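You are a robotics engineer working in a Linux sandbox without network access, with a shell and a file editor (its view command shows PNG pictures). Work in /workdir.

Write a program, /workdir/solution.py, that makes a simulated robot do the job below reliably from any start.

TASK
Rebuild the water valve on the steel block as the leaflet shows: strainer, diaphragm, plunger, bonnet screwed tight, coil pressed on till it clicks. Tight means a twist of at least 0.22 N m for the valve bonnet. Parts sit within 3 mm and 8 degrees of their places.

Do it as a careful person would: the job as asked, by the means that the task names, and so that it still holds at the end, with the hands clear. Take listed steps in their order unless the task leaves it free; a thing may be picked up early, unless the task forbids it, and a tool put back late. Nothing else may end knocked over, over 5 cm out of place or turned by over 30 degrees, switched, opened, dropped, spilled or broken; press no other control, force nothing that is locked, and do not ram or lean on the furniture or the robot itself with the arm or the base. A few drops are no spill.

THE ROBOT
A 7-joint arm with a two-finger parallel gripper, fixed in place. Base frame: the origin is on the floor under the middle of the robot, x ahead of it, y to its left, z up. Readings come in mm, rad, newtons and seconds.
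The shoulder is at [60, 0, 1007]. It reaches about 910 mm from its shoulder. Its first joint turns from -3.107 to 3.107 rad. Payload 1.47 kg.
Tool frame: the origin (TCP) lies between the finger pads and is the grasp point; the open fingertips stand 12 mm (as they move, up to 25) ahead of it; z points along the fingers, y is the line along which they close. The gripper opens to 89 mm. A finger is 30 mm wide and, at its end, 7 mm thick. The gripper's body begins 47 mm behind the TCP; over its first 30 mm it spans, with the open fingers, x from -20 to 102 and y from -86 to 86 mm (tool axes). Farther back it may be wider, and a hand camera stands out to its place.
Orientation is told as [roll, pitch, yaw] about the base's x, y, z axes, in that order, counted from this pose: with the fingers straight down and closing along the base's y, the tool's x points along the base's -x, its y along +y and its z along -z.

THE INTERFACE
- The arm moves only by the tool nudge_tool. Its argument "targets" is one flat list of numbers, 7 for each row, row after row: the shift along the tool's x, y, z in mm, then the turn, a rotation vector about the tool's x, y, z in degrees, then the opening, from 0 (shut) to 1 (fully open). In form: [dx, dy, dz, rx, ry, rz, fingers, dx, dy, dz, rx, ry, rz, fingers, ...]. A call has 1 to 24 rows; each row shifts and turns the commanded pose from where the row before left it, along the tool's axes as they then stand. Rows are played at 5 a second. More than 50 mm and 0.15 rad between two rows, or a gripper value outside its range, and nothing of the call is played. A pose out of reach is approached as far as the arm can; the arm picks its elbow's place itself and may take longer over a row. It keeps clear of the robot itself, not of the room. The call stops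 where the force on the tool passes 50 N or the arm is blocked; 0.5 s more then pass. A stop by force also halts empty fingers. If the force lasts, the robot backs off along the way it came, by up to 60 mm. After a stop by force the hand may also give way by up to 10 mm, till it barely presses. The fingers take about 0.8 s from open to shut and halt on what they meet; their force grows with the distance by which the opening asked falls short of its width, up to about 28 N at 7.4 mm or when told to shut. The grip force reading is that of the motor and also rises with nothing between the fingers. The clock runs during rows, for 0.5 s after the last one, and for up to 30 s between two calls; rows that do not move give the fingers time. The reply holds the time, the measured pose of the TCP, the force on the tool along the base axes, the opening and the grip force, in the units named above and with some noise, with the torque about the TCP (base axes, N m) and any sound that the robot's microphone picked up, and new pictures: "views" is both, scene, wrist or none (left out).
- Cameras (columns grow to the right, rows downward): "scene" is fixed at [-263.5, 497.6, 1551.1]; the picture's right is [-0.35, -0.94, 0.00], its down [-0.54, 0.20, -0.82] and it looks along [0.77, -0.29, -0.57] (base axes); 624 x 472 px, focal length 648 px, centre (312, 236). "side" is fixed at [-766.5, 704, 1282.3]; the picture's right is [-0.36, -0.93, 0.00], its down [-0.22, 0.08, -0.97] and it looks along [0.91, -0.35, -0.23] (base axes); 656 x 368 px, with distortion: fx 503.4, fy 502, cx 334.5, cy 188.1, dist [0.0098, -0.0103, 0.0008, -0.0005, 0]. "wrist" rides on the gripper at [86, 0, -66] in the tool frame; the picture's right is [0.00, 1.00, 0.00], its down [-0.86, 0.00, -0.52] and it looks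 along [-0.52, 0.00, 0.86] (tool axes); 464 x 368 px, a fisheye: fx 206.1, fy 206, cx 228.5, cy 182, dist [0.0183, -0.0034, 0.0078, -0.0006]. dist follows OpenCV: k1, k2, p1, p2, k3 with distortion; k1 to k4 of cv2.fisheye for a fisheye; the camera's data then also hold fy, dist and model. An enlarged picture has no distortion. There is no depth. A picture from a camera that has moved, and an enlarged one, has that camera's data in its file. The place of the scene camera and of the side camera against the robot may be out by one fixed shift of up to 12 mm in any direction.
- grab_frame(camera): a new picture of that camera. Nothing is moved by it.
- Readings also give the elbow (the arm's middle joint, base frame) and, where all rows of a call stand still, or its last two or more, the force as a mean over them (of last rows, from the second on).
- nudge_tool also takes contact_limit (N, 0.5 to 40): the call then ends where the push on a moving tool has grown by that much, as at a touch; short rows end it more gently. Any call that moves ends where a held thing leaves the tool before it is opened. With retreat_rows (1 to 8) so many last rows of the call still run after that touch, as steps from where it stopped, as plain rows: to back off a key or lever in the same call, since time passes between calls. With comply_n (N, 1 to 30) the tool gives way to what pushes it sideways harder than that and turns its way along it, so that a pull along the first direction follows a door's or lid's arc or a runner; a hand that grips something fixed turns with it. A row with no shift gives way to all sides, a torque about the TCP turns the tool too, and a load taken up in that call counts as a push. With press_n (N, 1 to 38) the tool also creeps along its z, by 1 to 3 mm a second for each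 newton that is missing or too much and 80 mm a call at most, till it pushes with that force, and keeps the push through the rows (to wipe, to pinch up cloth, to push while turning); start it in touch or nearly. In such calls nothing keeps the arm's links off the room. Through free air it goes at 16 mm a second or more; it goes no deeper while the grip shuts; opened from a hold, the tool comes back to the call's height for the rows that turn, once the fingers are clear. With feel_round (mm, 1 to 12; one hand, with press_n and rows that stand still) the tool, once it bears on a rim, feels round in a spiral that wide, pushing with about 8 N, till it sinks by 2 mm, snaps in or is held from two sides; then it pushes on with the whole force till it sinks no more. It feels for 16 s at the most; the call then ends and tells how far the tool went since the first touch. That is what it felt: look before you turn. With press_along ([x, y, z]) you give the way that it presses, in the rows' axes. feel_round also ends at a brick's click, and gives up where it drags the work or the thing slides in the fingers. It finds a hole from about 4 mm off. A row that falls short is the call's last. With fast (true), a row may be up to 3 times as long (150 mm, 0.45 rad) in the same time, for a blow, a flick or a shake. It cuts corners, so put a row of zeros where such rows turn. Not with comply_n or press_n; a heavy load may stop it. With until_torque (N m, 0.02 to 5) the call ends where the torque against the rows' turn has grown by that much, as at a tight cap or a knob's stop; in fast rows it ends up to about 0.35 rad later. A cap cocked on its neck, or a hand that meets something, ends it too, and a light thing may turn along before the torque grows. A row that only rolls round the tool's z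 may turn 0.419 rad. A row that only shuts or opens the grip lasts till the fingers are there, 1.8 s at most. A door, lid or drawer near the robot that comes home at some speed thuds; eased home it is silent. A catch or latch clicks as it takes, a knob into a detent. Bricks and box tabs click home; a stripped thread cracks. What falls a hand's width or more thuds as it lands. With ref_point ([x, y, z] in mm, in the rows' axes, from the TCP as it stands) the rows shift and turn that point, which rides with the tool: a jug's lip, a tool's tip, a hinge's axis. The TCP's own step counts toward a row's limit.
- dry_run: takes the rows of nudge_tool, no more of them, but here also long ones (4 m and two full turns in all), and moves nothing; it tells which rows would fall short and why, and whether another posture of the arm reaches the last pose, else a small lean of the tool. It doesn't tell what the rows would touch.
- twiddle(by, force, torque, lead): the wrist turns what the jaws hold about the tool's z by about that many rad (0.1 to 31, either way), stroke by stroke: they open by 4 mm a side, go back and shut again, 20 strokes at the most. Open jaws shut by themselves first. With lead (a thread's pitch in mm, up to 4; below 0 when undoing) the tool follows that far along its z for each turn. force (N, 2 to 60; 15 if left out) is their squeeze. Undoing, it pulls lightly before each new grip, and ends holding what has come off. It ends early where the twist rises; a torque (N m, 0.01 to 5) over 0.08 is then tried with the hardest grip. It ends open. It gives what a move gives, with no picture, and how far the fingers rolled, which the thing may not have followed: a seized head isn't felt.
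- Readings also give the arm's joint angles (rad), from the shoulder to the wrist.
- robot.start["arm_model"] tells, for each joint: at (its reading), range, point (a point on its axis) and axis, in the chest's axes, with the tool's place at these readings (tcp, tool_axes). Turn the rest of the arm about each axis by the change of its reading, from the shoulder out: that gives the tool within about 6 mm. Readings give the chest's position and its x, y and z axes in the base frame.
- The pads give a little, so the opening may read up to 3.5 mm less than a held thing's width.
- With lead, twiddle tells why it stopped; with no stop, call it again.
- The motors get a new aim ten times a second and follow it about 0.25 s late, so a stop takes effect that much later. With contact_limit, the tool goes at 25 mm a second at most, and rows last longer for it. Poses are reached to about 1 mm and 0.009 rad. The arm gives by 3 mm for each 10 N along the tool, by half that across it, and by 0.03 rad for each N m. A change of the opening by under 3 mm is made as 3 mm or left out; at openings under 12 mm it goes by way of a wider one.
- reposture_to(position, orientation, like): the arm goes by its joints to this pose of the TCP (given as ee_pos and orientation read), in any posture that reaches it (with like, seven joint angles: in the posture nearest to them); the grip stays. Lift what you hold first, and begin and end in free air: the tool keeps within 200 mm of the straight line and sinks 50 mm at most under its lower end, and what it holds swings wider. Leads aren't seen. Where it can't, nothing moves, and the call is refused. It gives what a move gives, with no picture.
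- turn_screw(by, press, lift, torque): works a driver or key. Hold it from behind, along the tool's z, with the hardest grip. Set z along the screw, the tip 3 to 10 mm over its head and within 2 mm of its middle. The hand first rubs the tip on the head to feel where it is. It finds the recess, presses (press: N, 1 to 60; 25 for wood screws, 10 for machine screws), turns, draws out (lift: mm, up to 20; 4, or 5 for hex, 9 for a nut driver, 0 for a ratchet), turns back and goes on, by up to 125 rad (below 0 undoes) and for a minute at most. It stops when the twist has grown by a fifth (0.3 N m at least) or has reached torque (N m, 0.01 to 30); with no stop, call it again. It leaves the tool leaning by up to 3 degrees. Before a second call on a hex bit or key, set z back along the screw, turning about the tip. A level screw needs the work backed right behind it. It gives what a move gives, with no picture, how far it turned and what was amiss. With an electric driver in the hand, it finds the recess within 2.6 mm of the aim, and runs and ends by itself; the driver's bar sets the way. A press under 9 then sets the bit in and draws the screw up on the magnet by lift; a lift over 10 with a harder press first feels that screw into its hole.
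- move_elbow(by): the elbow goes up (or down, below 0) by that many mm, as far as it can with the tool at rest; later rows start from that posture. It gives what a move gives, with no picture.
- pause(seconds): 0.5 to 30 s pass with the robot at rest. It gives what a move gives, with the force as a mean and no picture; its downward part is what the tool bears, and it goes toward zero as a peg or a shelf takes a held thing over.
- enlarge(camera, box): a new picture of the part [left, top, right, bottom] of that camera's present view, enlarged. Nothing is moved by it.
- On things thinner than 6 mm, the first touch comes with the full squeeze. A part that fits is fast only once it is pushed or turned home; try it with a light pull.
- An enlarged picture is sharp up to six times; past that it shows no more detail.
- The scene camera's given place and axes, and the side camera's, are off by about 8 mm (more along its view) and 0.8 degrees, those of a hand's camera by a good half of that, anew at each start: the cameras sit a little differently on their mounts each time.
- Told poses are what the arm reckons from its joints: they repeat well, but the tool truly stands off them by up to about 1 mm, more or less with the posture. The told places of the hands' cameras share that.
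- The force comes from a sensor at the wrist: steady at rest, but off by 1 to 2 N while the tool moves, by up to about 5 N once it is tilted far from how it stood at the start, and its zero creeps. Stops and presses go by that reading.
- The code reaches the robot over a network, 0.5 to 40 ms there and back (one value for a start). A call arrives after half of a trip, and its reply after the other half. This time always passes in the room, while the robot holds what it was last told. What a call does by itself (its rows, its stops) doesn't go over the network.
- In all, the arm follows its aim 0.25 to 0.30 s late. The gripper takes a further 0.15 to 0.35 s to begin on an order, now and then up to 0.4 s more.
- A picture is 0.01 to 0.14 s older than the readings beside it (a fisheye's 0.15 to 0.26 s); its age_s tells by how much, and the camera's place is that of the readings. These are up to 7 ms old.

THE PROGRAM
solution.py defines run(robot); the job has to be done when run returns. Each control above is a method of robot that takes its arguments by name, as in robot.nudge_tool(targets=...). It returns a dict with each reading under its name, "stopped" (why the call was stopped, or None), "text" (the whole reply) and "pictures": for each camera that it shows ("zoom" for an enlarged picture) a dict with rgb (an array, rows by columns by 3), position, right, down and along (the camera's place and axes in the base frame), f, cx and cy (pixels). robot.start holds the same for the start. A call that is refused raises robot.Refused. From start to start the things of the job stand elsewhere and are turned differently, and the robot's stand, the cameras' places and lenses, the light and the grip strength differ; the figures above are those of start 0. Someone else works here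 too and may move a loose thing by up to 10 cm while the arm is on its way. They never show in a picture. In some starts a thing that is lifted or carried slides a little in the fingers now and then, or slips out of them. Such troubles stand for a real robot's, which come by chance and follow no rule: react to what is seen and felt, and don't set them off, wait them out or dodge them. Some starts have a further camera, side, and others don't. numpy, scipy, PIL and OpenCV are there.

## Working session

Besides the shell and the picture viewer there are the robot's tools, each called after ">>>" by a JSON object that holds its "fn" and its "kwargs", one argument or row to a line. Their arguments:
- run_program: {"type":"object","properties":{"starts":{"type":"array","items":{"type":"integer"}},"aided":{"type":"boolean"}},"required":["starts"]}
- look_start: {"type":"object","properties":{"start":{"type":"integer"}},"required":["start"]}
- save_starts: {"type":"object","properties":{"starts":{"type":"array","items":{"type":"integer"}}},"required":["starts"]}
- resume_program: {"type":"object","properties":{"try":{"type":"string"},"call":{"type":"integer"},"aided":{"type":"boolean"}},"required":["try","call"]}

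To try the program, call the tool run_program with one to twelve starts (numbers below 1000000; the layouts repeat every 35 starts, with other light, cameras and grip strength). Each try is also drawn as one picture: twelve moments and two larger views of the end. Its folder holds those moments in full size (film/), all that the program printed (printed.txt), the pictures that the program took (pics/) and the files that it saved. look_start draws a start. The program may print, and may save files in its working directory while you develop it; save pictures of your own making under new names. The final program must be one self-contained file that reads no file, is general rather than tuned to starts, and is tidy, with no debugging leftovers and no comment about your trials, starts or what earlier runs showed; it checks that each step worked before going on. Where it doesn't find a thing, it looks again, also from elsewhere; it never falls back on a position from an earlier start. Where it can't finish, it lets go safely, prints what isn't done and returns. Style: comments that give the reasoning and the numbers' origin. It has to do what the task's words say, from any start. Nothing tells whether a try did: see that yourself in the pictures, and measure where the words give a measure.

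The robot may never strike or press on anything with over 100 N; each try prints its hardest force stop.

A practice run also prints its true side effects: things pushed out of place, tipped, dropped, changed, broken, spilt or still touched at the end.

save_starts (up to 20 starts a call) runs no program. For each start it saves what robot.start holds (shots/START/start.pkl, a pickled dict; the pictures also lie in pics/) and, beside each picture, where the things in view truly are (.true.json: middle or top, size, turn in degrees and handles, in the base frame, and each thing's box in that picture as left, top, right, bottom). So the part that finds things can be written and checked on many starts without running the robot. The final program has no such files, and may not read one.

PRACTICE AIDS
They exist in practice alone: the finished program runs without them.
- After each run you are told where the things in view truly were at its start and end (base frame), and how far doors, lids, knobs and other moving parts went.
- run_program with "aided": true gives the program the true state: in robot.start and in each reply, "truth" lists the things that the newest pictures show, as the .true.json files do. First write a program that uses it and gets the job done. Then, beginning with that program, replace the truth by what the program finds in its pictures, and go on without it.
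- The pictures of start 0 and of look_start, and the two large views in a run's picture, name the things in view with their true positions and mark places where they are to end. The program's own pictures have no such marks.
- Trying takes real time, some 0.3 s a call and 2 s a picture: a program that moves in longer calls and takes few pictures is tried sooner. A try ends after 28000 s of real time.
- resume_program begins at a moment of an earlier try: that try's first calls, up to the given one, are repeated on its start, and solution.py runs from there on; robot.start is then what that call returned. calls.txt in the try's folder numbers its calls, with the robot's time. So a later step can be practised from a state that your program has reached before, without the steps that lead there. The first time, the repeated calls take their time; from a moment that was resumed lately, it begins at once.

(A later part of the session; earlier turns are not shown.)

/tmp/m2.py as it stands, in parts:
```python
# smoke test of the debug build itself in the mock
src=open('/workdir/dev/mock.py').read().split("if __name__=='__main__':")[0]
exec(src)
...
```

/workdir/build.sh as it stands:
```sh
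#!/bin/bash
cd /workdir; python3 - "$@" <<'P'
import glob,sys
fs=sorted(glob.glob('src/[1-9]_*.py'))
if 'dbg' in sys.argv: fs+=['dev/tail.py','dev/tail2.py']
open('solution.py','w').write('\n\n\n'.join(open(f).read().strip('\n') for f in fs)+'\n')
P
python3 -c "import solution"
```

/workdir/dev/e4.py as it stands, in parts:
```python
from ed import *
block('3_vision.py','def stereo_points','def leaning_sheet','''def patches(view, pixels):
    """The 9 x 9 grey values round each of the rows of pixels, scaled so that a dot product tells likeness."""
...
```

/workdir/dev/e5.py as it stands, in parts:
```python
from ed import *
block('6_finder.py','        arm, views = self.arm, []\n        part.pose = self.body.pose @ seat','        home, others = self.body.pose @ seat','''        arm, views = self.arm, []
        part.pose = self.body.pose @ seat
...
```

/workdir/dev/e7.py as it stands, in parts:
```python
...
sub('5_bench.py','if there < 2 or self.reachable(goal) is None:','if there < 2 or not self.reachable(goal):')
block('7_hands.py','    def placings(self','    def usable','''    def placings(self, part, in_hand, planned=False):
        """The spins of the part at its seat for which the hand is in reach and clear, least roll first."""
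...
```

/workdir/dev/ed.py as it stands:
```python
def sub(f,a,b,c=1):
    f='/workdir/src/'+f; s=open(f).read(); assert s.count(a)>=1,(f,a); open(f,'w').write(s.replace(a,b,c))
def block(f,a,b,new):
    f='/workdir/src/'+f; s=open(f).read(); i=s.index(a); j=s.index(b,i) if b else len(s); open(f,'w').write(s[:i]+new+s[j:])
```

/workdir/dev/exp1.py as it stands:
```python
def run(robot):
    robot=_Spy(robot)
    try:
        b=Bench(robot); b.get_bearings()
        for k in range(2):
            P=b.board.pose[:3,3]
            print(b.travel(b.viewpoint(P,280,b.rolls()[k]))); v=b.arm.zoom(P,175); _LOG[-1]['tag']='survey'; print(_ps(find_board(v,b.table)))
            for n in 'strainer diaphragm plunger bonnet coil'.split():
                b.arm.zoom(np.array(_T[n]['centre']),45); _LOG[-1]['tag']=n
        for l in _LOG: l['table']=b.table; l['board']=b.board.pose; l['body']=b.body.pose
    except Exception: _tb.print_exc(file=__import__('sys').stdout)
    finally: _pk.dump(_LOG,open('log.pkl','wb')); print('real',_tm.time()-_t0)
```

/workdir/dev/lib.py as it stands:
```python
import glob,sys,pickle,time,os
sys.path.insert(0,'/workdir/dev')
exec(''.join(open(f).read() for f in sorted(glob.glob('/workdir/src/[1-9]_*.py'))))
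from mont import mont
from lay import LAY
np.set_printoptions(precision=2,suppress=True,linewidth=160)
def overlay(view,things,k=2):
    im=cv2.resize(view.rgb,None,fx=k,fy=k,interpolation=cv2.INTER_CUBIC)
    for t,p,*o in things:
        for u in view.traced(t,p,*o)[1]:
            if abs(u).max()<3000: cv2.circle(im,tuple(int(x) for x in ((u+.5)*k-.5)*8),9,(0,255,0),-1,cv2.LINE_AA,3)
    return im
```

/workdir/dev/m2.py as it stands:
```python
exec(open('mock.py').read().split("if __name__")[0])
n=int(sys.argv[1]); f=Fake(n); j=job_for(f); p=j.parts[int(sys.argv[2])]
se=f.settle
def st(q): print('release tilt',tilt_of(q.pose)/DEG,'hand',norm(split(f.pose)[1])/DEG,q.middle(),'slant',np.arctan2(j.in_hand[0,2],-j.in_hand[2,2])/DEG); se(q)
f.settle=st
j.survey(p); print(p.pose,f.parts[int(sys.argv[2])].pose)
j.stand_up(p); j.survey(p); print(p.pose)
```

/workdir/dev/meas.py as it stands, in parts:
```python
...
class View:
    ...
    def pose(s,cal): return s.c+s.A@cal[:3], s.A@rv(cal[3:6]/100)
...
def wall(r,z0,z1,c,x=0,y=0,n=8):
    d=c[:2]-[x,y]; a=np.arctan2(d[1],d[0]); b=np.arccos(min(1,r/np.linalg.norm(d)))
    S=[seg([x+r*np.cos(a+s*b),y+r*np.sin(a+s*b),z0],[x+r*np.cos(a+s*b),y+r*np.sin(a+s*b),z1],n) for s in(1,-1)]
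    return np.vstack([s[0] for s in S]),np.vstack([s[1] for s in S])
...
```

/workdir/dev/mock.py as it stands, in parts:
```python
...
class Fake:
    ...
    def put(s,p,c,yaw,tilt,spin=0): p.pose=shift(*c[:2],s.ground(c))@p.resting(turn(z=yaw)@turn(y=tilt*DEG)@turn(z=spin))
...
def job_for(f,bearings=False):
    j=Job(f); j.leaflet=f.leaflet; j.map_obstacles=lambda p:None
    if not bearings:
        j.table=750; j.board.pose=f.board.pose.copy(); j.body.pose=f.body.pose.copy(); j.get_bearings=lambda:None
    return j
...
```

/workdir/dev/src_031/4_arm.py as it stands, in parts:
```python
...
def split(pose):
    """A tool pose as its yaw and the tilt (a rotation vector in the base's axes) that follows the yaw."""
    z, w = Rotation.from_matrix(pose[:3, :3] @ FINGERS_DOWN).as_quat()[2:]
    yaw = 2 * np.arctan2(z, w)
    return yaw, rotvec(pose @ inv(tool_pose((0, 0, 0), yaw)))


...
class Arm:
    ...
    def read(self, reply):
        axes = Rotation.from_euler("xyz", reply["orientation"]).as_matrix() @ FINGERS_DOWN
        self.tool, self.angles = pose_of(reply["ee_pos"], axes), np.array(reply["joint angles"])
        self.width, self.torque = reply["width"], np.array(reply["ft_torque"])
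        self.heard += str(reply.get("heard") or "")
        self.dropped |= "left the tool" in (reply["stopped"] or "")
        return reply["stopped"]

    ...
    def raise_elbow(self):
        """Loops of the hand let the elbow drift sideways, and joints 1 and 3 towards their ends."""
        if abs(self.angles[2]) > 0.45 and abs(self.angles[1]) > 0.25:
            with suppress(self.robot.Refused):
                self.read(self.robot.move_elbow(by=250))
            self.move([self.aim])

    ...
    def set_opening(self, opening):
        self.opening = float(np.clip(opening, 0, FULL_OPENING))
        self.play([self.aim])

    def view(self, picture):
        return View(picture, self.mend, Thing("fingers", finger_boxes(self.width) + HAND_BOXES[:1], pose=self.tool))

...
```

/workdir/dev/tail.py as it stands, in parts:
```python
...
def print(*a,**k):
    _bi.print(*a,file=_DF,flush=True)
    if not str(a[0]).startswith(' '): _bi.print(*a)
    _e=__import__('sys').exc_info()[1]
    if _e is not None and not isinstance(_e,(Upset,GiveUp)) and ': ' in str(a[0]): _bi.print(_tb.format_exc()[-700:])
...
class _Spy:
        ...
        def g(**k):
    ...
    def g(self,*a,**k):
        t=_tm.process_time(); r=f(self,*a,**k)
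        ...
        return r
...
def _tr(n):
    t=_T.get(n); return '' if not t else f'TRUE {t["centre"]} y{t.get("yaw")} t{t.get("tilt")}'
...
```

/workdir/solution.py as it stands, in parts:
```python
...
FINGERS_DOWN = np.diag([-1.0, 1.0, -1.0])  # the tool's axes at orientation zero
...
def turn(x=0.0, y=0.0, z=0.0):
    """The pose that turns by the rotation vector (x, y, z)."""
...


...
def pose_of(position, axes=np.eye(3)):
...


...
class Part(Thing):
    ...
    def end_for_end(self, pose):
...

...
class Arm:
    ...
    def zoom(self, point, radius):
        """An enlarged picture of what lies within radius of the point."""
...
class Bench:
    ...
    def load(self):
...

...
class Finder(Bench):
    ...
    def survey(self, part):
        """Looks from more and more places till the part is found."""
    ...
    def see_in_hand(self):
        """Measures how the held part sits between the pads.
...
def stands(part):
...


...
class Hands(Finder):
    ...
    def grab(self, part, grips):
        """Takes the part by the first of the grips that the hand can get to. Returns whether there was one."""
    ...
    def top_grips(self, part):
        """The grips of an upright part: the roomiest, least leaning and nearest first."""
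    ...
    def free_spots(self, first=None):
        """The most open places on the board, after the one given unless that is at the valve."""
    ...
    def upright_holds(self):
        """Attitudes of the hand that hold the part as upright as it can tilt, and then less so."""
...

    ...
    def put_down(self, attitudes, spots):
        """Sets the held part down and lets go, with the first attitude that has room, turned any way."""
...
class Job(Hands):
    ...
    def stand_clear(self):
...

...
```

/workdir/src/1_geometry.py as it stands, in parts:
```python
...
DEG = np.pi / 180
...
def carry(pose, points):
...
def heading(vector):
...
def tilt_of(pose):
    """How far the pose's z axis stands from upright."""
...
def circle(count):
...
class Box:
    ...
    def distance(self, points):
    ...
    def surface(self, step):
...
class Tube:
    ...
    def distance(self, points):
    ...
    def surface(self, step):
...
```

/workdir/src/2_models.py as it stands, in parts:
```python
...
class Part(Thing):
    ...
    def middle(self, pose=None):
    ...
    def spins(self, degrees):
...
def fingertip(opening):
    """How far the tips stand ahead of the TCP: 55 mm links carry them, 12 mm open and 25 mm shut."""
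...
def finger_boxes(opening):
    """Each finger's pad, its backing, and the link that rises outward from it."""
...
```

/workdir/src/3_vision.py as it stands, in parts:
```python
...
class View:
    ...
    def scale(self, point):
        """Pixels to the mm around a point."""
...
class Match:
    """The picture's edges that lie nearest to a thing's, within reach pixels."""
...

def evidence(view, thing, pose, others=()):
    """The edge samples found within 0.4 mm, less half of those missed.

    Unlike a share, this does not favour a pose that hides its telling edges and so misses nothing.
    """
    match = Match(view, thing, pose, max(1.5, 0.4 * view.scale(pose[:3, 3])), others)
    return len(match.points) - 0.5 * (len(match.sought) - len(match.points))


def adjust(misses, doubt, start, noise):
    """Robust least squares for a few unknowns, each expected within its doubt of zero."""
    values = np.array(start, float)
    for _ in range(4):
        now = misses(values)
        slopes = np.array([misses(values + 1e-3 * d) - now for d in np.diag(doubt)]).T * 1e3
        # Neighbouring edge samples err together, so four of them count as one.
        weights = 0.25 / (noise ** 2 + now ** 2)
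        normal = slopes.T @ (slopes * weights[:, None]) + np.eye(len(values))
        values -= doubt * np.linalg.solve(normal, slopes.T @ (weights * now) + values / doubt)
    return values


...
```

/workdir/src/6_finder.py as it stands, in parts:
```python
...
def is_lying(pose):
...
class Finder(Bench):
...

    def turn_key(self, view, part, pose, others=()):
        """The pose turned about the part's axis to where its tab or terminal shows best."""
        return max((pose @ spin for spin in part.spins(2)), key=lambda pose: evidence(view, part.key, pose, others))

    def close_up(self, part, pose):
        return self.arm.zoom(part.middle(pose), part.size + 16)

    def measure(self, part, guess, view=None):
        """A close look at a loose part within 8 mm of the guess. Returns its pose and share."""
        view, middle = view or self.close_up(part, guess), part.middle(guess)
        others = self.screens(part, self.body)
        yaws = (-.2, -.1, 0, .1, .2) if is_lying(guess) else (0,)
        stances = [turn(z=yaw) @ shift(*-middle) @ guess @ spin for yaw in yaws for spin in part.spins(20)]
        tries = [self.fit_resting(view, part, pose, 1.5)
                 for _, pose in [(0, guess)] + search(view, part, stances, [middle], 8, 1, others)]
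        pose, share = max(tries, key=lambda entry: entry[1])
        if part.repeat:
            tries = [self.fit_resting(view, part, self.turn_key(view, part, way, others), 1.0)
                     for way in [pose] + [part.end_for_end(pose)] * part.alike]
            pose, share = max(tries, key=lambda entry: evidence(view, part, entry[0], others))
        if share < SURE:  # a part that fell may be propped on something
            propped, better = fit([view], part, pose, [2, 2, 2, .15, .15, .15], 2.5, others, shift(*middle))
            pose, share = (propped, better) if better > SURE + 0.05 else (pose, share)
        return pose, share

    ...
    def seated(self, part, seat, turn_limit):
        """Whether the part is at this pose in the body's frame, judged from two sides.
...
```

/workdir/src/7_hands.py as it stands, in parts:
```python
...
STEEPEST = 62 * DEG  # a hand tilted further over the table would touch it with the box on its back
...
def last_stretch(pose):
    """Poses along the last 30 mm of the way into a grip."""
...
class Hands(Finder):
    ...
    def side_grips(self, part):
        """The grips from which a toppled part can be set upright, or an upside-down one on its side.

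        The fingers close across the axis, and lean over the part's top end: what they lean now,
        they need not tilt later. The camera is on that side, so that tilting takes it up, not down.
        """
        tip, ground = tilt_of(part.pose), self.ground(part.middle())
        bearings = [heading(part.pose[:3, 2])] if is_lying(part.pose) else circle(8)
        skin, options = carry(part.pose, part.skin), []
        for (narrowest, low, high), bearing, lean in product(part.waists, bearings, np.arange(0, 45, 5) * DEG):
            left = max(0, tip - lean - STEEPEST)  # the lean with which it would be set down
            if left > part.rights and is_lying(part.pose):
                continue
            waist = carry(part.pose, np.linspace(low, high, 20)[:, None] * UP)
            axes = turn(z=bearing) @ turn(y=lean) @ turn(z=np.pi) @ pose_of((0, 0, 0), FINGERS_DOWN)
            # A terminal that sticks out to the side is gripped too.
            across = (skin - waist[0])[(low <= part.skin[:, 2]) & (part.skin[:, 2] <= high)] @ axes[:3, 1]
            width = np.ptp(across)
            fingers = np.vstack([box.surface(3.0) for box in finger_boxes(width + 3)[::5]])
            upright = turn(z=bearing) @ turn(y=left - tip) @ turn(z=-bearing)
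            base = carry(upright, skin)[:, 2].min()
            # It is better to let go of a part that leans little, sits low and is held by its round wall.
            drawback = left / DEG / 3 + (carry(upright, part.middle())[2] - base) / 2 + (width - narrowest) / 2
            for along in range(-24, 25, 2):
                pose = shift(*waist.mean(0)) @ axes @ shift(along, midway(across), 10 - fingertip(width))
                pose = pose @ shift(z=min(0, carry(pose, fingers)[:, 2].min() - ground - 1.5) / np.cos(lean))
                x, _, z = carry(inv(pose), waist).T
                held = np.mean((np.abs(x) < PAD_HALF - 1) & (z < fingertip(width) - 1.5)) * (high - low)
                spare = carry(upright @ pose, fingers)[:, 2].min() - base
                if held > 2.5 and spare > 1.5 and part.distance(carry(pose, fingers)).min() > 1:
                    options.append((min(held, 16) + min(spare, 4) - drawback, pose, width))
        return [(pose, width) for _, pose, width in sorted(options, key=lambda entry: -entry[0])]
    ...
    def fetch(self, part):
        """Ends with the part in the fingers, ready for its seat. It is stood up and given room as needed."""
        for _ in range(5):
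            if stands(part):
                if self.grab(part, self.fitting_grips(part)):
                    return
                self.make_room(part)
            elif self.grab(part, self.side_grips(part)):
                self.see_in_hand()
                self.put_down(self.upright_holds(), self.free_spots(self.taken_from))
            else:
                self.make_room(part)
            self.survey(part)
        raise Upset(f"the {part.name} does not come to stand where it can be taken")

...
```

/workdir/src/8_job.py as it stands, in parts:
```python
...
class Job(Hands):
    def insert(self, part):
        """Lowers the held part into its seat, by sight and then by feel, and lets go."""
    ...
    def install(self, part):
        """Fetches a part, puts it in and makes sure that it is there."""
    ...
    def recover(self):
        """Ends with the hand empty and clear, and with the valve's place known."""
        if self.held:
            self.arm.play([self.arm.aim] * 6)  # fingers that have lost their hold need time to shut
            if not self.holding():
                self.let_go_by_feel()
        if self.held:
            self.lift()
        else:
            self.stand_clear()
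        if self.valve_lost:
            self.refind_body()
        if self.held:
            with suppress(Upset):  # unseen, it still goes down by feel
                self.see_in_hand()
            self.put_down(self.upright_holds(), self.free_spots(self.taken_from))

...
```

```bash
cd /workdir/dev && cat > /tmp/e.py <<'E'
import sys; sys.path.insert(0,'/workdir/dev')
from ed import *
block('3_vision.py','''def evidence(''','''def adjust(''','''def evidence(view, thing, pose, others, miss):
    """The count of edge samples found within 0.4 mm, less `miss` for each one that is not.

    Unlike a share, this does not favour a pose that hides its telling edges and so misses nothing.
    """
    match = Match(view, thing, pose, max(1.5, 0.4 * view.scale(pose[:3, 3])), others)
    return len(match.points) - miss * (len(match.sought) - len(match.points))


''')
f='6_finder.py'
block(f,'''    def turn_key''','''    def close_up''','''    def turn_key(self, view, part, pose, others):
        """The pose turned about the part's axis to where its tab or terminal, faint as it is, shows best."""
        turned = [pose @ spin for spin in part.spins(2)]
        return max(turned, key=lambda guess: evidence(view, part.key, guess, others, miss=0.5))

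''')
sub(f,'evidence(view, part, entry[0], others))','evidence(view, part, entry[0], others, miss=1))')
E
python3 /tmp/e.py; cat mock.py | head -150; cat /tmp/m2.py | tail -20
```

```text
# crude kinematic stand-in for the simulator: smoke tests and planning tests only
exec(open('/workdir/dev/lib.py').read())
import copy
CEN=dict(strainer=(0,0,13.3),diaphragm=(0,0,10),plunger=(0,0,14),bonnet=(0,0,28),coil=(0,3,14))
COL=dict(strainer=(40,70,170),diaphragm=(35,35,35),plunger=(150,150,150),bonnet=(120,125,130),coil=(190,30,30))
class Fake:
    class Refused(Exception): pass
    def __init__(s,n):
        s.start=pickle.load(open(f'/workdir/shots/{n}/start.pkl','rb')); T=LAY[n]; s.t=0
        a=Arm(s); s.j=a.joints; s.q=a.angles; s.pose=a.tool; s.mount=a.mount; s.lens=a.lens; s.w=88.7; s.held=None; s.tq=0; s.hook=None; s.calls=0
        s.body=valve_body(); s.board=parts_board(); s.parts=valve_parts(); s.seated=[]; s.minc=99
        s.body.pose=shift(*T['body']['centre'][:2],750)@turn(z=T['body']['yaw']*DEG)
        if 'board' in T: s.board.pose=shift(*T['board']['centre'][:2],750)@turn(z=T['board']['yaw']*DEG)
        else:
            b=next(b for b in (find_board(View(s.start['pictures'][c]),750) for c in ('wrist','scene','side') if c in s.start['pictures']) if b is not None); s.board.pose=b
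        l=T.get('leaflet'); s.leaflet=l and Thing('leaflet',[Box((-210,210),(0,310),(-130,3))],pose=shift(*l['centre'][:2],750)@turn(z=l['yaw']*DEG)@shift(0,-100,0)@turn(x=60*DEG))
        for p in s.parts:
            t=T[p.name]; s.put(p,t['centre'],t['yaw']*DEG,t['tilt'])
    def ground(s,c): return Finder.ground(type('x',(),dict(board=s.board,body=s.body,table=750)),np.array(c,float))
    def put(s,p,c,yaw,tilt,spin=0): p.pose=shift(*c[:2],s.ground(c))@p.resting(turn(z=yaw)@turn(y=tilt*DEG)@turn(z=spin))
    def reply(s,stop=None,**k):
        e=Rotation.from_matrix(s.pose[:3,:3]@FINGERS_DOWN).as_euler('xyz')
        return dict(t=s.t,ee_pos=s.pose[:3,3].tolist(),orientation=e.tolist(),width=s.w,ft_torque=[0,0,s.tq],stopped=stop,**{'joint angles':s.q.tolist()},**k)
    def between_pads(s):
        for p in s.parts[::-1]:
            P=carry(inv(s.pose)@p.pose,p.skin); m=(abs(P[:,0])<15)&(P[:,2]<fingertip(min(s.w,46)))&(abs(P[:,1])<s.w/2+1)
            if m.sum()>2: return p,np.ptp(P[m,1])
        return None,0
    def nudge_tool(s,targets,contact_limit=None,until_torque=None):
        rows=np.reshape(targets,(-1,7)); assert len(rows)<=24; s.calls+=1; heard=''
        for r in rows:
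            s.t+=.2; assert norm(r[:3])<=50 and (norm(r[3:6])*DEG<=.15), r
            new=s.pose@nudged([*r[:3],*r[3:6]*DEG]); w=r[6]*88.7; assert 0<=r[6]<=1
            if s.hook:
                st=s.hook(s)
                if st: return s.reply(st)
            if s.held and w>s.w+1:
                p=s.held; s.held=None; s.tq=0; p.squeeze=1; s.settle(p)
            if not s.held and w<s.w:
                p,pw=s.between_pads()
                if p and w<pw: s.held=p; s.inh=inv(s.pose)@p.pose; s.w=pw*(.55 if p.soft else 1); p.squeeze=.55 if p.soft else 1; s.inh=s.inh@turn(z=heading(s.inh[1,:2])-np.pi/2) if p.soft else s.inh
            if not s.held: s.w=w
            sol=s.j.solve(s.q,new)
            if sol is None: print('FAKE: out of reach',new[:3,3]); return s.reply('out of reach')
            p=s.held; coil=s.parts[4]
            if p and p.name=='bonnet' and p in s.seated and abs(r[5])>.1 and abs(r[2])<3:
                z=p.pose[2,3]-abs(r[5])/360*2.3
                if z<750+43.7: s.tq=.5; s.pose,s.q=new,sol[0]; return s.reply('torque' if until_torque else None)
                p.pose[2,3]=z
            elif p:
                pp=new@s.inh; low=carry(pp,p.skin)[:,2].min(); home=s.body.pose@p.seat
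                fl=home[2,3] if norm((pp-home)[:2,3])<4 else s.ground(p.middle(pp))
                if low<fl-.3 and new[2,3]<s.pose[2,3]-.01:
                    new=shift(z=fl-low)@new; p.pose=new@s.inh; s.pose=new
                    return s.reply('the force on the tool changed by as much as was asked' if contact_limit else 'force 50')
                p.pose=pp
                if p in s.seated and low>fl+3: s.seated.remove(p)
            elif contact_limit and coil in s.seated and abs(s.w-18.5)<1 and coil.distance(carry(new,hand_skin(s.w))).min()<0:
                if contact_limit>20: heard='snap'; coil.pose[2,3]=816.5
                return s.reply('the force on the tool changed by as much as was asked',heard=heard)
            s.pose,s.q=new,sol[0]
            if (abs(s.q[[0,2,4,6]])>3.1).any(): print('FAKE: joint limit',s.q)
            pts=carry(new,hand_skin(s.w))
            for t in [s.body,s.board,s.leaflet,*s.parts]:
                if t and t is not s.held and t.distance(pts).min()<-1.5: print('FAKE: hand in',t.name,round(s.t),round(t.distance(pts).min(),1))
        s.t+=.5; return s.reply()
    def move_elbow(s,by):
        for _ in range(60):
            tool,pts,ax=s.j.forward(s.q); J=np.c_[np.cross(ax,tool[:3,3]-pts),250*ax].T; n=np.linalg.svd(J)[2][-1]
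            c=[s.j.solve(s.q+k*.05*n,s.pose) for k in (1,-1)]; c=[x for x in c if x and x[1][3][2]>pts[3][2]+.02]
            if not c: break
            s.q=max(c,key=lambda x:x[1][3][2])[0]
        return s.reply()
    def settle(s,p):
        home=s.body.pose@p.seat
        if p in s.seated: return
        if norm((p.pose-home)[:2,3])<3: p.pose=shift(*home[:3,3])@turn(z=heading(p.pose[:3,0])); s.seated.append(p)
        elif tilt_of(p.pose)<p.rights+.1: s.put(p,p.middle(),heading(p.pose[:3,0]),0)
        else: s.put(p,p.middle(),heading(p.pose[:3,2]),min(p.tips,key=lambda t:abs(t*DEG-tilt_of(p.pose))))
    def render(s,pic,size):
        K=2; pic['rgb']=np.zeros((size[1],size[0],3),np.uint8); v=View(pic); im=np.full((size[1]*K,size[0]*K,3),205,np.uint8)
        hand=Thing('f',finger_boxes(s.w)+HAND_BOXES[:1],pose=s.pose)
        px=lambda P:np.clip((v.project(P)+.5)*K-.5,-9000,9000)
        things=[s.board,s.body]+sorted(s.parts,key=lambda p:-norm(p.middle()-v.eye))
        for t in things+[hand]:
            c={'board':(200,140,80),'valve body':(110,115,120),'f':(25,25,25)}.get(t.name) or COL[t.name]
            for k,so in enumerate(t.solids):
                P=carry(t.pose,so.surface(8.)*[1,t.squeeze,1])
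                if (carry(inv(v.camera),P)[:,2]<5).any(): continue
                if t is s.body and k: c=(170,165,150)
                if t in s.seated and t.name in('strainer','diaphragm'): continue
                cv2.fillConvexPoly(im,cv2.convexHull(np.round(px(P)).astype(np.int32)),c)
        for t in things[1:]:
            e=t.outline(t.pose,v.eye,[o for o in things[1:]+[hand] if o is not t]); L=3.1 if t is s.body else 1.1
            if not len(e): continue
            e=e[carry(inv(v.camera)@t.pose,e[:,:3])[:,2]>5]
            L=np.where(np.abs(e[:,2])>17,1.1,L)[:,None]
            a,b=px(carry(t.pose,e[:,:3]-L*e[:,3:])),px(carry(t.pose,e[:,:3]+L*e[:,3:]))
            n=unit((b-a)[:,::-1]*(1,-1))*1.5
            for u,w,m in zip(a,b,n):
                for sg,c in((1,(250,250,250)),(-1,(0,0,0))): cv2.line(im,tuple(int(x) for x in (u+sg*m)*8),tuple(int(x) for x in (w+sg*m)*8),c,2,cv2.LINE_AA,3)
        pic['rgb']=cv2.resize(im,size,interpolation=cv2.INTER_AREA); return pic
    def cam(s,C,**k): return dict(position=C[:3,3],right=C[:3,0],down=C[:3,1],along=C[:3,2],**k)
    def grab_frame(s,camera):
        if camera!='wrist': return s.reply(pictures={camera:s.start['pictures'][camera]})
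        p=dict(s.start['pictures']['wrist']); p.update(s.cam(s.pose@s.mount))
        return s.reply(pictures=dict(wrist=s.render(p,(464,368))))
    def enlarge(s,camera,box):
        assert 0<=box[0]<box[2]<=464 and 0<=box[1]<box[3]<=368,box
        C=s.pose@s.mount; z=s.lens.rays(np.array([(box[0]+box[2])/2,(box[1]+box[3])/2]))@s.lens.camera[:3,:3]
        x=unit(np.cross([0,1,0],z)); C=C@pose_of((0,0,0),np.c_[x,np.cross(z,x),z])
        s.lastpic=s.render(s.cam(C,f=232/np.tan((box[2]-box[0])/2/206),cx=232,cy=232),(464,464))
        return s.reply(pictures=dict(zoom=s.lastpic))
def job_for(f,bearings=False):
    j=Job(f); j.leaflet=f.leaflet; j.map_obstacles=lambda p:None
    if not bearings:
        j.table=750; j.board.pose=f.board.pose.copy(); j.body.pose=f.body.pose.copy(); j.get_bearings=lambda:None
    return j
if __name__=='__main__':
    for n in map(int,sys.argv[1:]):
        f=Fake(n); j=job_for(f,True); t=time.time()
        j.read_bonnet=(lambda rb:lambda b:(rb(b)[0],0.))(j.read_bonnet)
        try: j.rebuild(); print(n,'done',f.t,f.calls,time.time()-t,[p.name for p in f.seated])
        except GiveUp as e: print(n,'gave up',e); j.let_go_safely(); cv2.imwrite('/workdir/v/a.png',f.lastpic['rgb'][...,::-1])
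# smoke test of the debug build itself in the mock
src=open('/workdir/dev/mock.py').read().split("if __name__=='__main__':")[0]
exec(src)
import os; os.makedirs('/tmp/md',exist_ok=True); os.chdir('/tmp/md')
exec(open('/workdir/dev/tail.py').read()+'\n'+open('/workdir/dev/tail2.py').read())
exec(open('/workdir/solution.py').read().split('Job.bears_twist=_b')[1]); f=Fake(1); _T.update({n:dict(centre=[0,0,0],yaw=0,tilt=0) for n in 'strainer diaphragm plunger bonnet coil'.split()})
Bench.map_obstacles=lambda s,p:None
rb=Job.read_bonnet; Job.read_bonnet=lambda s,b:(rb(s,b)[0],0.)
run(f)
```

```bash
cd /workdir/dev && cat > t41.py <<'E'
exec(open('/workdir/dev/mock.py').read().split("if __name__=='__main__':")[0])
rng=np.random.default_rng(int(sys.argv[1]))
for n in map(int,sys.argv[2:]):
  for k,tilt,spin in (4,90,90),(4,90,45),(4,90,0),(4,90,-20),(4,180,0),(2,90,0),(1,110,0),(1,180,0):
    f=Fake(n); j=job_for(f); t=time.time(); p=f.parts[k]
    for q,jq in zip(f.parts[:k],j.parts[:k]): q.pose=f.body.pose@q.seat; f.seated.append(q); jq.pose=q.pose.copy(); j.fitted.append(jq)
    while True:
        c=carry(f.board.pose,np.r_[rng.uniform(-75,75),rng.uniform(-45,45),0]); f.put(p,c,rng.uniform(0,7),tilt,spin*DEG)
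        if min(o.distance(carry(p.pose,p.skin)).min() for o in [*f.parts[:k],*f.parts[k+1:]])>1 and f.board.solids[-1].distance(carry(inv(f.board.pose)@p.pose,p.skin)).min()>0: break
    j.arm.set_opening(88); j.arm.raise_elbow(); log=[]
    for nm in 'make_room','put_down':
        setattr(j,nm,(lambda g,nm:lambda *a:(log.append(nm[0]),g(*a))[1])(getattr(j,nm),nm))
    for a in range(5):
        try:
            if a: j.recover()
            j.install(j.parts[k]); log.append('OK'); break
        except Upset as e: log.append(str(e))
    print(n,p.name,tilt,spin,log,f'tilt {tilt_of(p.pose)/DEG:.0f} {time.time()-t:.0f}s',flush=True)
E
(python3 -u t41.py 0 1 9 > /tmp/a.txt 2>&1 &); python3 -u t41.py 1 7 14; sleep 20; cat /tmp/a.txt
```

```text
7 coil 90 90 ['p', 'OK'] tilt 0 16s
7 coil 90 45 ['m', 'p', 'the fingers did not get the coil', 'p', 'OK'] tilt 0 28s
7 coil 90 0 ['p', 'OK'] tilt 0 15s
7 coil 90 -20 ['p', 'OK'] tilt 0 14s
7 coil 180 0 ['p', 'p', 'OK'] tilt 0 18s
7 plunger 90 0 ['m', 'p', 'the plunger is not where it was', 'the plunger is not where it was', 'the plunger is not where it was', 'p', 'p', 'OK'] tilt 0 86s
7 diaphragm 110 0 ['p', 'OK'] tilt 0 13s
7 diaphragm 180 0 ['m', 'p', 'the diaphragm is not where it was', 'm', 'p', 'm', 'p', 'p', 'p', 'OK'] tilt 0 113s
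14 coil 90 90 ['p', 'OK'] tilt 0 17s
14 coil 90 45 ['p', 'OK'] tilt 0 17s
14 coil 90 0 ['p', 'OK'] tilt 0 15s
14 coil 90 -20 ['p', 'OK'] tilt 0 16s
14 coil 180 0 ['p', 'p', 'OK'] tilt 0 20s
14 plunger 90 0 ['p', 'OK'] tilt 0 22s
14 diaphragm 110 0 ['p', 'OK'] tilt 0 15s
FAKE: hand in board 14 -2.2
FAKE: hand in board 15 -4.8
FAKE: hand in board 15 -2.5
FAKE: hand in diaphragm 15 -2.7
FAKE: hand in board 16 -5.8
FAKE: hand in board 17 -5.8
FAKE: hand in board 35 -2.3
FAKE: hand in board 35 -4.8
FAKE: hand in board 36 -2.5
FAKE: hand in diaphragm 36 -2.7
FAKE: hand in board 37 -5.9
FAKE: hand in board 37 -5.9
FAKE: hand in board 56 -2.3
FAKE: hand in board 56 -4.8
FAKE: hand in board 57 -2.5
FAKE: hand in diaphragm 57 -2.7
FAKE: hand in board 58 -5.8
FAKE: hand in board 58 -5.8
FAKE: hand in board 77 -2.3
FAKE: hand in board 77 -4.8
FAKE: hand in board 78 -2.5
FAKE: hand in diaphragm 78 -2.7
FAKE: hand in board 78 -5.8
FAKE: hand in board 79 -5.8
FAKE: hand in board 98 -2.2
FAKE: hand in board 98 -4.8
FAKE: hand in board 99 -2.4
FAKE: hand in diaphragm 99 -2.7
14 diaphragm 180 0 ['the fingers did not get the diaphragm', 'the fingers did not get the diaphragm', 'the fingers did not get the diaphragm', 'the fingers did not get the diaphragm', 'the fingers did not get the diaphragm'] tilt 180 19s
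1 coil 90 90 ['p', 'OK'] tilt 0 14s
1 coil 90 45 ['p', 'OK'] tilt 0 16s
1 coil 90 0 ['p', 'OK'] tilt 0 15s
1 coil 90 -20 ['p', 'OK'] tilt 0 16s
1 coil 180 0 ['p', 'p', 'OK'] tilt 0 18s
FAKE: hand in board 33 -1.8
FAKE: hand in board 33 -3.3
FAKE: hand in board 33 -4.7
FAKE: hand in board 34 -4.0
FAKE: hand in board 35 -4.0
FAKE: hand in board 69 -1.6
1 plunger 90 0 ['m', 'p', 'p', 'OK'] tilt 0 23s
1 diaphragm 110 0 ['p', 'OK'] tilt 0 12s
FAKE: hand in diaphragm 16 -2.3
FAKE: hand in diaphragm 17 -2.6
1 diaphragm 180 0 ['the diaphragm is not as it was in the fingers', 'p', 'p', 'p', 'OK'] tilt 0 37s
9 coil 90 90 ['p', 'OK'] tilt 0 14s
9 coil 90 45 ['p', 'OK'] tilt 0 14s
9 coil 90 0 ['p', 'OK'] tilt 0 14s
9 coil 90 -20 ['p', 'OK'] tilt 0 14s
9 coil 180 0 ['p', 'p', 'OK'] tilt 0 18s
9 plunger 90 0 ['p', 'OK'] tilt 0 19s
9 diaphragm 110 0 ['p', 'OK'] tilt 0 13s
9 diaphragm 180 0 ['the diaphragm is not where it was', 'the diaphragm is not where it was', 'the diaphragm is not where it was', 'the diaphragm is not where it was', 'the diaphragm is not where it was'] tilt 180 27s
```

```bash
cd /workdir/dev && cat > t42.py <<'E'
src=open('/workdir/dev/t41.py').read()
src=src.replace("    j.arm.set_opening(88);","""    if (n,k,tilt)!=WANT: continue
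    _me=j.measure
    def me(pt,g,v=None):
        r=_me(pt,g,v)
        if pt.name==p.name: print('  measure',round(r[1],2),pt.middle(r[0])-p.middle(),f'tilt {tilt_of(r[0])/DEG:.0f}/{tilt_of(p.pose)/DEG:.0f}',(inv(f.board.pose)@j.board.pose)[:2,[0,3]].ravel())
        return r
    j.measure=me
    j.arm.set_opening(88);""").replace("range(5)","range(2)")
import sys
WANT=tuple(map(int,sys.argv[1].split(','))); sys.argv.pop(1)
exec(src)
E
python3 -u t42.py 14,1,180 1 7 14; python3 -u t42.py 9,1,180 0 1 9;  python3 -u t42.py 1,2,90 0 1 9
```

```text
  measure 0.43 [111.88 -37.32   0.02] tilt 1/180 [-1.   -1.43 -0.   -0.76]
  measure 0.35 [118.94 -39.05   0.03] tilt 0/180 [-1.   -1.43 -0.   -0.76]
  measure 0.4 [116.58 -39.59   1.4 ] tilt 108/180 [-1.   -1.43 -0.   -0.76]
  measure 0.46 [118.65 -41.49   0.58] tilt 112/180 [-1.   -1.43 -0.   -0.76]
  measure 0.17 [211.13 -43.05   6.95] tilt 109/180 [-1.   -1.43 -0.   -0.76]
  measure 0.87 [-0.   -0.   -0.01] tilt 180/180 [-1.   -1.43 -0.   -0.76]
  measure 0.87 [-0.03  0.02 -0.  ] tilt 180/180 [-1.   -1.43 -0.   -0.76]
  measure 0.91 [-0.06  0.05 -0.01] tilt 180/180 [-1.   -1.43 -0.   -0.76]
FAKE: hand in board 14 -2.2
FAKE: hand in board 15 -4.8
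FAKE: hand in board 15 -2.5
FAKE: hand in diaphragm 15 -2.7
FAKE: hand in board 16 -5.8
FAKE: hand in board 17 -5.8
  measure 0.87 [-0.03  0.02 -0.01] tilt 180/180 [-1.   -1.1  -0.    1.34]
  measure 0.87 [-0.05  0.04 -0.02] tilt 180/180 [-1.   -1.1  -0.    1.34]
FAKE: hand in board 35 -2.3
FAKE: hand in board 35 -4.8
FAKE: hand in board 36 -2.5
FAKE: hand in diaphragm 36 -2.7
14 diaphragm 180 0 ['the fingers did not get the diaphragm', 'the fingers did not get the diaphragm'] tilt 180 12s
  measure 0.65 [ 2.77 95.19  0.04] tilt 1/180 [-1.   -1.4  -0.   -0.81]
  measure 0.13 [ 40.55 -23.09  -0.01] tilt 0/180 [-1.   -1.4  -0.   -0.81]
  measure 0.21 [  6.79 104.01   0.88] tilt 112/180 [-1.   -1.4  -0.   -0.81]
  measure 0.09 [ -8.05 -12.34   0.64] tilt 111/180 [-1.   -1.4  -0.   -0.81]
  measure 0.84 [-0.   -0.01 -0.01] tilt 180/180 [-1.   -1.4  -0.   -0.81]
  measure 0.91 [-0.01  0.   -0.01] tilt 180/180 [-1.   -1.4  -0.   -0.81]
  measure 0.0 [-0.   -0.01 -0.01] tilt 180/180 [-1.   -1.4  -0.   -0.81]
  measure 0.43 [-141.07 -109.79   -7.97] tilt 0/180 [-1.   -1.24  0.    1.06]
  measure 0.11 [ 44.99 -21.12  -0.01] tilt 0/180 [-1.   -1.24  0.    1.06]
  measure 0.11 [-8.51 -9.49  1.28] tilt 108/180 [-1.   -1.24  0.    1.06]
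  measure 0.0 [-141.78 -130.01   -7.01] tilt 109/180 [-1.   -1.24  0.    1.06]
  measure 0.85 [-0.01 -0.01 -0.  ] tilt 180/180 [-1.   -1.24  0.    1.06]
  measure 0.91 [-0.01  0.   -0.01] tilt 180/180 [-1.   -1.24  0.    1.06]
  measure 0.0 [-0.01 -0.01 -0.  ] tilt 180/180 [-1.   -1.24  0.    1.06]
9 diaphragm 180 0 ['the diaphragm is not where it was', 'the diaphragm is not where it was'] tilt 180 12s
  measure 0.43 [-9.05 -0.77  9.  ] tilt 2/90 [-1.   -1.6  -0.   -0.44]
  measure 0.32 [2.7  1.9  8.99] tilt 1/90 [-1.   -1.6  -0.   -0.44]
  measure 0.92 [-0.01  0.01  0.05] tilt 90/90 [-1.   -1.6  -0.   -0.44]
  measure 0.78 [0.01 0.03 0.02] tilt 90/90 [-1.   -1.6  -0.   -0.44]
  measure 0.78 [0.01 0.03 0.02] tilt 90/90 [-1.   -1.6  -0.   -0.44]
  measure 0.75 [ 0.02 -0.02  0.03] tilt 90/90 [-1.   -1.6  -0.   -0.44]
FAKE: hand in board 33 -1.8
FAKE: hand in board 33 -3.3
FAKE: hand in board 33 -4.7
FAKE: hand in board 34 -4.0
FAKE: hand in board 35 -4.0
  measure 0.79 [-0.02  0.05 -0.09] tilt 90/90 [-1.    1.23 -0.   -1.1 ]
  measure 0.96 [ 0.01  0.01 -0.01] tilt 90/90 [-1.    1.23 -0.   -1.1 ]
  measure 0.89 [-0.07 -0.   -0.03] tilt 90/90 [-1.    1.23 -0.   -1.1 ]
FAKE: hand in board 69 -1.6
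  measure 0.94 [ 0.    0.02 -0.03] tilt 0/0 [-1.   -0.07 -0.   -1.61]
  measure 0.95 [ 0.01  0.03 -0.01] tilt 0/0 [-1.   -0.07 -0.   -1.61]
1 plunger 90 0 ['m', 'p', 'p', 'OK'] tilt 0 24s
```

```bash
cd /workdir/dev && sed -i 's/        return r$/        if pt.name==p.name and r[1]<.05 and v is not None: cv2.imwrite("\/workdir\/v\/a.png",overlay(v,[(pt,g,j.screens(pt,j.body))])[...,::-1]); print("eye",v.eye-p.middle())\n        return r/' t42.py && python3 -u t42.py 9,1,180 0 1 9 | grep eye
```

```text
eye [  0.59 143.25  34.86]
eye [  0.59 143.32  34.88]
```

```bash
cd /workdir/dev && cat > /tmp/e.py <<'E'
import sys; sys.path.insert(0,'/workdir/dev')
from ed import *
f='7_hands.py'
sub(f,'''        bearings = [heading(part.pose[:3, 2])] if is_lying(part.pose) else circle(8)
''','''        bearings, goal = ([heading(part.pose[:3, 2])], 0) if is_lying(part.pose) else (circle(8), part.tips[0] * DEG)
''')
sub(f,'''            left = max(0, tip - lean - STEEPEST)  # the lean with which it would be set down
            if left > part.rights and is_lying(part.pose):
''','''            left = max(0, tip - lean - STEEPEST)  # the lean with which it would be set down
            if left > goal + part.rights:
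''')
sub(f,'''            # It is better to let go of a part that leans little, sits low and is held by its round wall.
            drawback = left / DEG / 3 + (carry(upright, part.middle())[2] - base) / 2 + (width - narrowest) / 2
''','''            # It is better to let go of a part that is near its rest, sits low and is held by its round wall.
            drawback = abs(left - goal) / DEG / 3 + (carry(upright, part.middle())[2] - base + width - narrowest) / 2
''')
E
python3 /tmp/e.py; sed -i 's/(4,90,90),(4,90,45),(4,90,0),(4,90,-20),(4,180,0),(2,90,0),(1,110,0),(1,180,0)/(4,90,45),(4,180,0),(2,90,0),(1,110,0),(1,180,0),(0,90,0),(3,113,0)/' t41.py; (python3 -u t41.py 0 1 9 > /tmp/a.txt 2>&1 &); python3 -u t41.py 1 7 14 | uniq -w 16; sleep 20; cat /tmp/a.txt | uniq -w 16
```

```text
7 coil 90 45 ['p', 'OK'] tilt 0 17s
7 coil 180 0 ['p', 'p', 'OK'] tilt 0 21s
7 plunger 90 0 ['p', 'p', 'p', 'p', 'OK'] tilt 0 68s
7 diaphragm 110 0 ['p', 'OK'] tilt 0 13s
FAKE: joint limit [ 2.07  0.01 -1.62  2.06  0.01  1.08  3.72]
7 diaphragm 180 0 ['m', 'p', 'the diaphragm is not where it was', 'm', 'p', 'm', 'p', 'p', 'p', 'm', 'p', 'the diaphragm does not come to stand where it can be taken', 'm', 'p', 'm', 'p', 'm', 'p', 'm', 'there is no clear way to the diaphragm', 'm', 'there is no room to take the diaphragm', 'm', 'there is no room to take the diaphragm'] tilt 0 227s
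FAKE: hand in board 51 -2.0
7 strainer 90 0 ['m', 'p', 'p', 'OK'] tilt 0 17s
7 bonnet 113 0 ['p', 'OK'] tilt 0 26s
14 coil 90 45 ['p', 'OK'] tilt 0 14s
14 coil 180 0 ['p', 'p', 'OK'] tilt 0 17s
14 plunger 90 0 ['p', 'OK'] tilt 0 19s
14 diaphragm 110 0 ['p', 'OK'] tilt 0 14s
FAKE: hand in board 14 -2.8
FAKE: hand in diaphragm 15 -1.9
FAKE: hand in board 16 -3.5
FAKE: hand in diaphragm 36 -1.9
FAKE: hand in board 55 -2.8
FAKE: hand in diaphragm 56 -2.0
FAKE: hand in board 56 -3.5
FAKE: hand in diaphragm 77 -1.9
FAKE: hand in board 96 -2.8
FAKE: hand in diaphragm 96 -2.0
14 diaphragm 180 0 ['the fingers did not get the diaphragm', 'the fingers did not get the diaphragm', 'the fingers did not get the diaphragm', 'the fingers did not get the diaphragm', 'the fingers did not get the diaphragm'] tilt 180 14s
14 strainer 90 0 ['p', 'OK'] tilt 0 12s
14 bonnet 113 0 ['the bonnet is not where it was', 'p', 'OK'] tilt 0 31s
1 coil 90 45 ['p', 'OK'] tilt 0 15s
1 coil 180 0 ['p', 'p', 'OK'] tilt 0 20s
FAKE: hand in board 33 -1.8
1 plunger 90 0 ['m', 'p', 'p', 'OK'] tilt 0 25s
1 diaphragm 110 0 ['p', 'OK'] tilt 0 14s
FAKE: hand in diaphragm 16 -2.3
1 diaphragm 180 0 ['the diaphragm is not as it was in the fingers', 'p', 'p', 'p', 'OK'] tilt 0 38s
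1 strainer 90 0 ['p', 'OK'] tilt 0 12s
1 bonnet 113 0 ['p', 'OK'] tilt 0 31s
9 coil 90 45 ['p', 'OK'] tilt 0 15s
9 coil 180 0 ['p', 'p', 'OK'] tilt 0 18s
9 plunger 90 0 ['p', 'OK'] tilt 0 20s
9 diaphragm 110 0 ['p', 'OK'] tilt 0 13s
9 diaphragm 180 0 ['p', 'p', 'OK'] tilt 0 16s
9 strainer 90 0 ['m', 'p', 'p', 'OK'] tilt 0 18s
9 bonnet 113 0 ['m', 'p', 'p', 'OK'] tilt 0 33s
```

```bash
cd /workdir/dev && cat > t43.py <<'E'
exec(open('/workdir/dev/mock.py').read().split("if __name__=='__main__':")[0])
f=Fake(14); j=job_for(f)
for k,tilt,spin in (1,180,0),(1,110,0),(4,180,0),(4,90,0),(4,90,90),(2,90,0),(0,90,0),(3,90,0),(3,113,0):
    p=j.parts[k]; f.put(p,f.board.pose[:3,3],0.3,tilt,spin*DEG); t=time.time(); G=j.side_grips(p); print(p.name,tilt,spin,len(G),f'{time.time()-t:.1f}s')
    for pose,w in G[:60:15]:
        F=np.vstack([box.surface(3.0) for box in finger_boxes(w + 3)[::5]])
        print(f'   w {w:.1f} lean {norm(split(pose)[1])/DEG:.0f} mid',carry(inv(pose),p.middle()),f'tip {fingertip(w):.1f}',[round(p.distance(carry(q,F)).min(),1) for q in last_stretch(pose)])
E
python3 t43.py
```

```text
diaphragm 180 0 251 0.3s
   w 27.9 lean 10 mid [-8.58  0.   22.79] tip 24.8 [np.float64(1.5), np.float64(3.5), np.float64(17.7)]
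   w 27.9 lean 10 mid [-10.58  -0.    22.79] tip 24.8 [np.float64(1.5), np.float64(3.6), np.float64(17.6)]
   w 27.9 lean 5 mid [-9.29 -0.   22.89] tip 24.8 [np.float64(1.5), np.float64(3.8), np.float64(18.3)]
   w 27.9 lean 10 mid [-6.58  0.04 22.79] tip 24.8 [np.float64(1.4), np.float64(3.5), np.float64(17.7)]
diaphragm 110 0 27 0.0s
   w 16.0 lean 15 mid [-12.24  -0.    22.55] tip 25.0 [np.float64(1.5), np.float64(3.1), np.float64(14.9)]
   w 16.0 lean 0 mid [-16.11  -0.    15.58] tip 25.0 [np.float64(1.5), np.float64(3.0), np.float64(7.9)]
coil 180 0 550 0.4s
   w 31.9 lean 30 mid [-4.    0.01 20.86] tip 24.5 [np.float64(1.5), np.float64(1.5), np.float64(11.2)]
   w 34.1 lean 30 mid [-6.   -1.05 21.84] tip 24.4 [np.float64(1.5), np.float64(1.5), np.float64(12.2)]
   w 31.9 lean 15 mid [-10.     0.01  18.09] tip 24.5 [np.float64(1.5), np.float64(1.5), np.float64(9.3)]
   w 31.9 lean 30 mid [ 0.   -0.01 18.56] tip 24.5 [np.float64(1.5), np.float64(1.5), np.float64(9.2)]
coil 90 0 94 0.1s
   w 44.0 lean 30 mid [-8.    6.02 19.57] tip 23.4 [np.float64(1.5), np.float64(2.4), np.float64(11.8)]
   w 44.0 lean 20 mid [-8.    6.02 15.97] tip 23.4 [np.float64(1.5), np.float64(2.0), np.float64(10.0)]
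   w 44.0 lean 35 mid [-12.     6.02  24.24] tip 23.4 [np.float64(1.5), np.float64(4.3), np.float64(15.4)]
   w 44.0 lean 10 mid [-2.    6.02 13.42] tip 23.4 [np.float64(1.5), np.float64(1.5), np.float64(9.3)]
coil 90 90 92 0.1s
   w 31.9 lean 30 mid [-8.    0.06 20.91] tip 24.5 [np.float64(1.4), np.float64(2.3), np.float64(8.9)]
   w 31.9 lean 20 mid [-8.    0.06 17.31] tip 24.5 [np.float64(1.4), np.float64(1.9), np.float64(8.5)]
   w 31.9 lean 25 mid [-16.     0.06  22.82] tip 24.5 [np.float64(1.4), np.float64(3.4), np.float64(9.7)]
   w 31.9 lean 5 mid [-4.    0.06 14.55] tip 24.5 [np.float64(1.4), np.float64(1.9), np.float64(8.5)]
plunger 90 0 4 0.0s
   w 10.0 lean 40 mid [ 4.08  0.   29.54] tip 24.9 [np.float64(1.5), np.float64(9.1), np.float64(23.3)]
strainer 90 0 12 0.0s
   w 18.2 lean 10 mid [-1.84  0.   20.23] tip 25.0 [np.float64(1.5), np.float64(5.8), np.float64(17.9)]
bonnet 90 0 79 0.1s
   w 15.0 lean 30 mid [-13.74   0.    20.61] tip 25.0 [np.float64(1.5), np.float64(1.5), np.float64(8.5)]
   w 15.0 lean 30 mid [-23.74   0.    22.89] tip 25.0 [np.float64(1.5), np.float64(1.5), np.float64(10.4)]
   w 15.0 lean 20 mid [-18.57   0.    18.83] tip 25.0 [np.float64(1.5), np.float64(1.5), np.float64(10.1)]
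   w 15.0 lean 25 mid [-28.2    0.    21.75] tip 25.0 [np.float64(1.5), np.float64(1.5), np.float64(11.0)]
bonnet 113 0 6 0.0s
   w 15.0 lean 40 mid [-10.76   0.    25.89] tip 25.0 [np.float64(1.2), np.float64(4.9), np.float64(16.8)]
```

```bash
cd /workdir && cat > dev/hook_topple.py <<'E'

_inst=Job.install; _once=set()
def _lay(self,part,case):
    self.survey(part)
    if not stands(part): return
    grips=[(p,w) for p,w in self.top_grips(part) if part.name!='diaphragm' or (inv(p)@part.pose)[0,2]<-.35]
    if part.name=='coil': grips=[(p,w) for p,w in grips if ((inv(p)@part.pose)[0,1]>0)==(case==1)]
    if self.grab(part,grips):
        self.see_in_hand()
        self.handy=lambda p:False; g=self.ground; self.ground=lambda p:g(p)+(12 if part.name!='coil' else 0)
        try: self.put_down([pose_of((0,0,0),FINGERS_DOWN)@turn(y=a*DEG) for a in (62,56,50)],self.free_spots())
        finally: del self.handy,self.ground
        self.stand_clear(); at=part.middle(); self.arm.zoom(at,60)
        print('TOPPLED',part.name,case,_tr(part.name),'pic',len(_LOG))
        part.pose=None; self.lost_at=at
        if part.name=='coil' and case==2:
            self.survey(part); part.alike=False; part.pose=part.end_for_end(part.pose)
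            try:
                if is_lying(part.pose) and self.grab(part,self.side_grips(part)):
                    self.put_down(self.upright_holds(), self.free_spots(self.taken_from))
                    self.stand_clear(); self.arm.zoom(part.middle(),60); print('FLIPPED',_tr(part.name))
            finally: part.alike=True
def _topple(self,part):
    if part.name in _TOPPLE and part.name not in _once:
        _once.add(part.name); _lay(self,part,int(abs(self.robot.start['ee_pos'][0])*10+.5)%3)
    _inst(self,part)
Job.install=_topple
_TOPPLE='diaphragm','plunger','coil'
E
./build.sh dbg && cat dev/hook_topple.py >> solution.py && cd dev && python3 -u /tmp/m2.py 2>&1 | tail -12; python3 - <<'E'
import pickle
for n in range(20):
    try: print(n,int(abs(pickle.load(open(f'/workdir/shots/{n}/start.pkl','rb'))['ee_pos'][0])*10+.5)%3,end='; ')
    except Exception as e: pass
E
```

```text
TOPPLED diaphragm 1 TRUE [0, 0, 0] y0 t0 pic 33
TOPPLED plunger 1 TRUE [0, 0, 0] y0 t0 pic 58
TOPPLED coil 1 TRUE [0, 0, 0] y0 t0 pic 110
fit the coil: there is no clear way to the valve with the coil
fit the coil: there is no clear way to the valve with the coil
The valve is rebuilt.
real 94.91058897972107 robot 680.2000000000121
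0 2; 1 1; 2 1; 3 0; 4 2; 5 0; 6 0; 7 2; 8 2; 9 2; 10 2; 11 0; 12 2; 13 1; 14 0; 15 0; 16 0; 17 1; 18 1; 19 2; 
```

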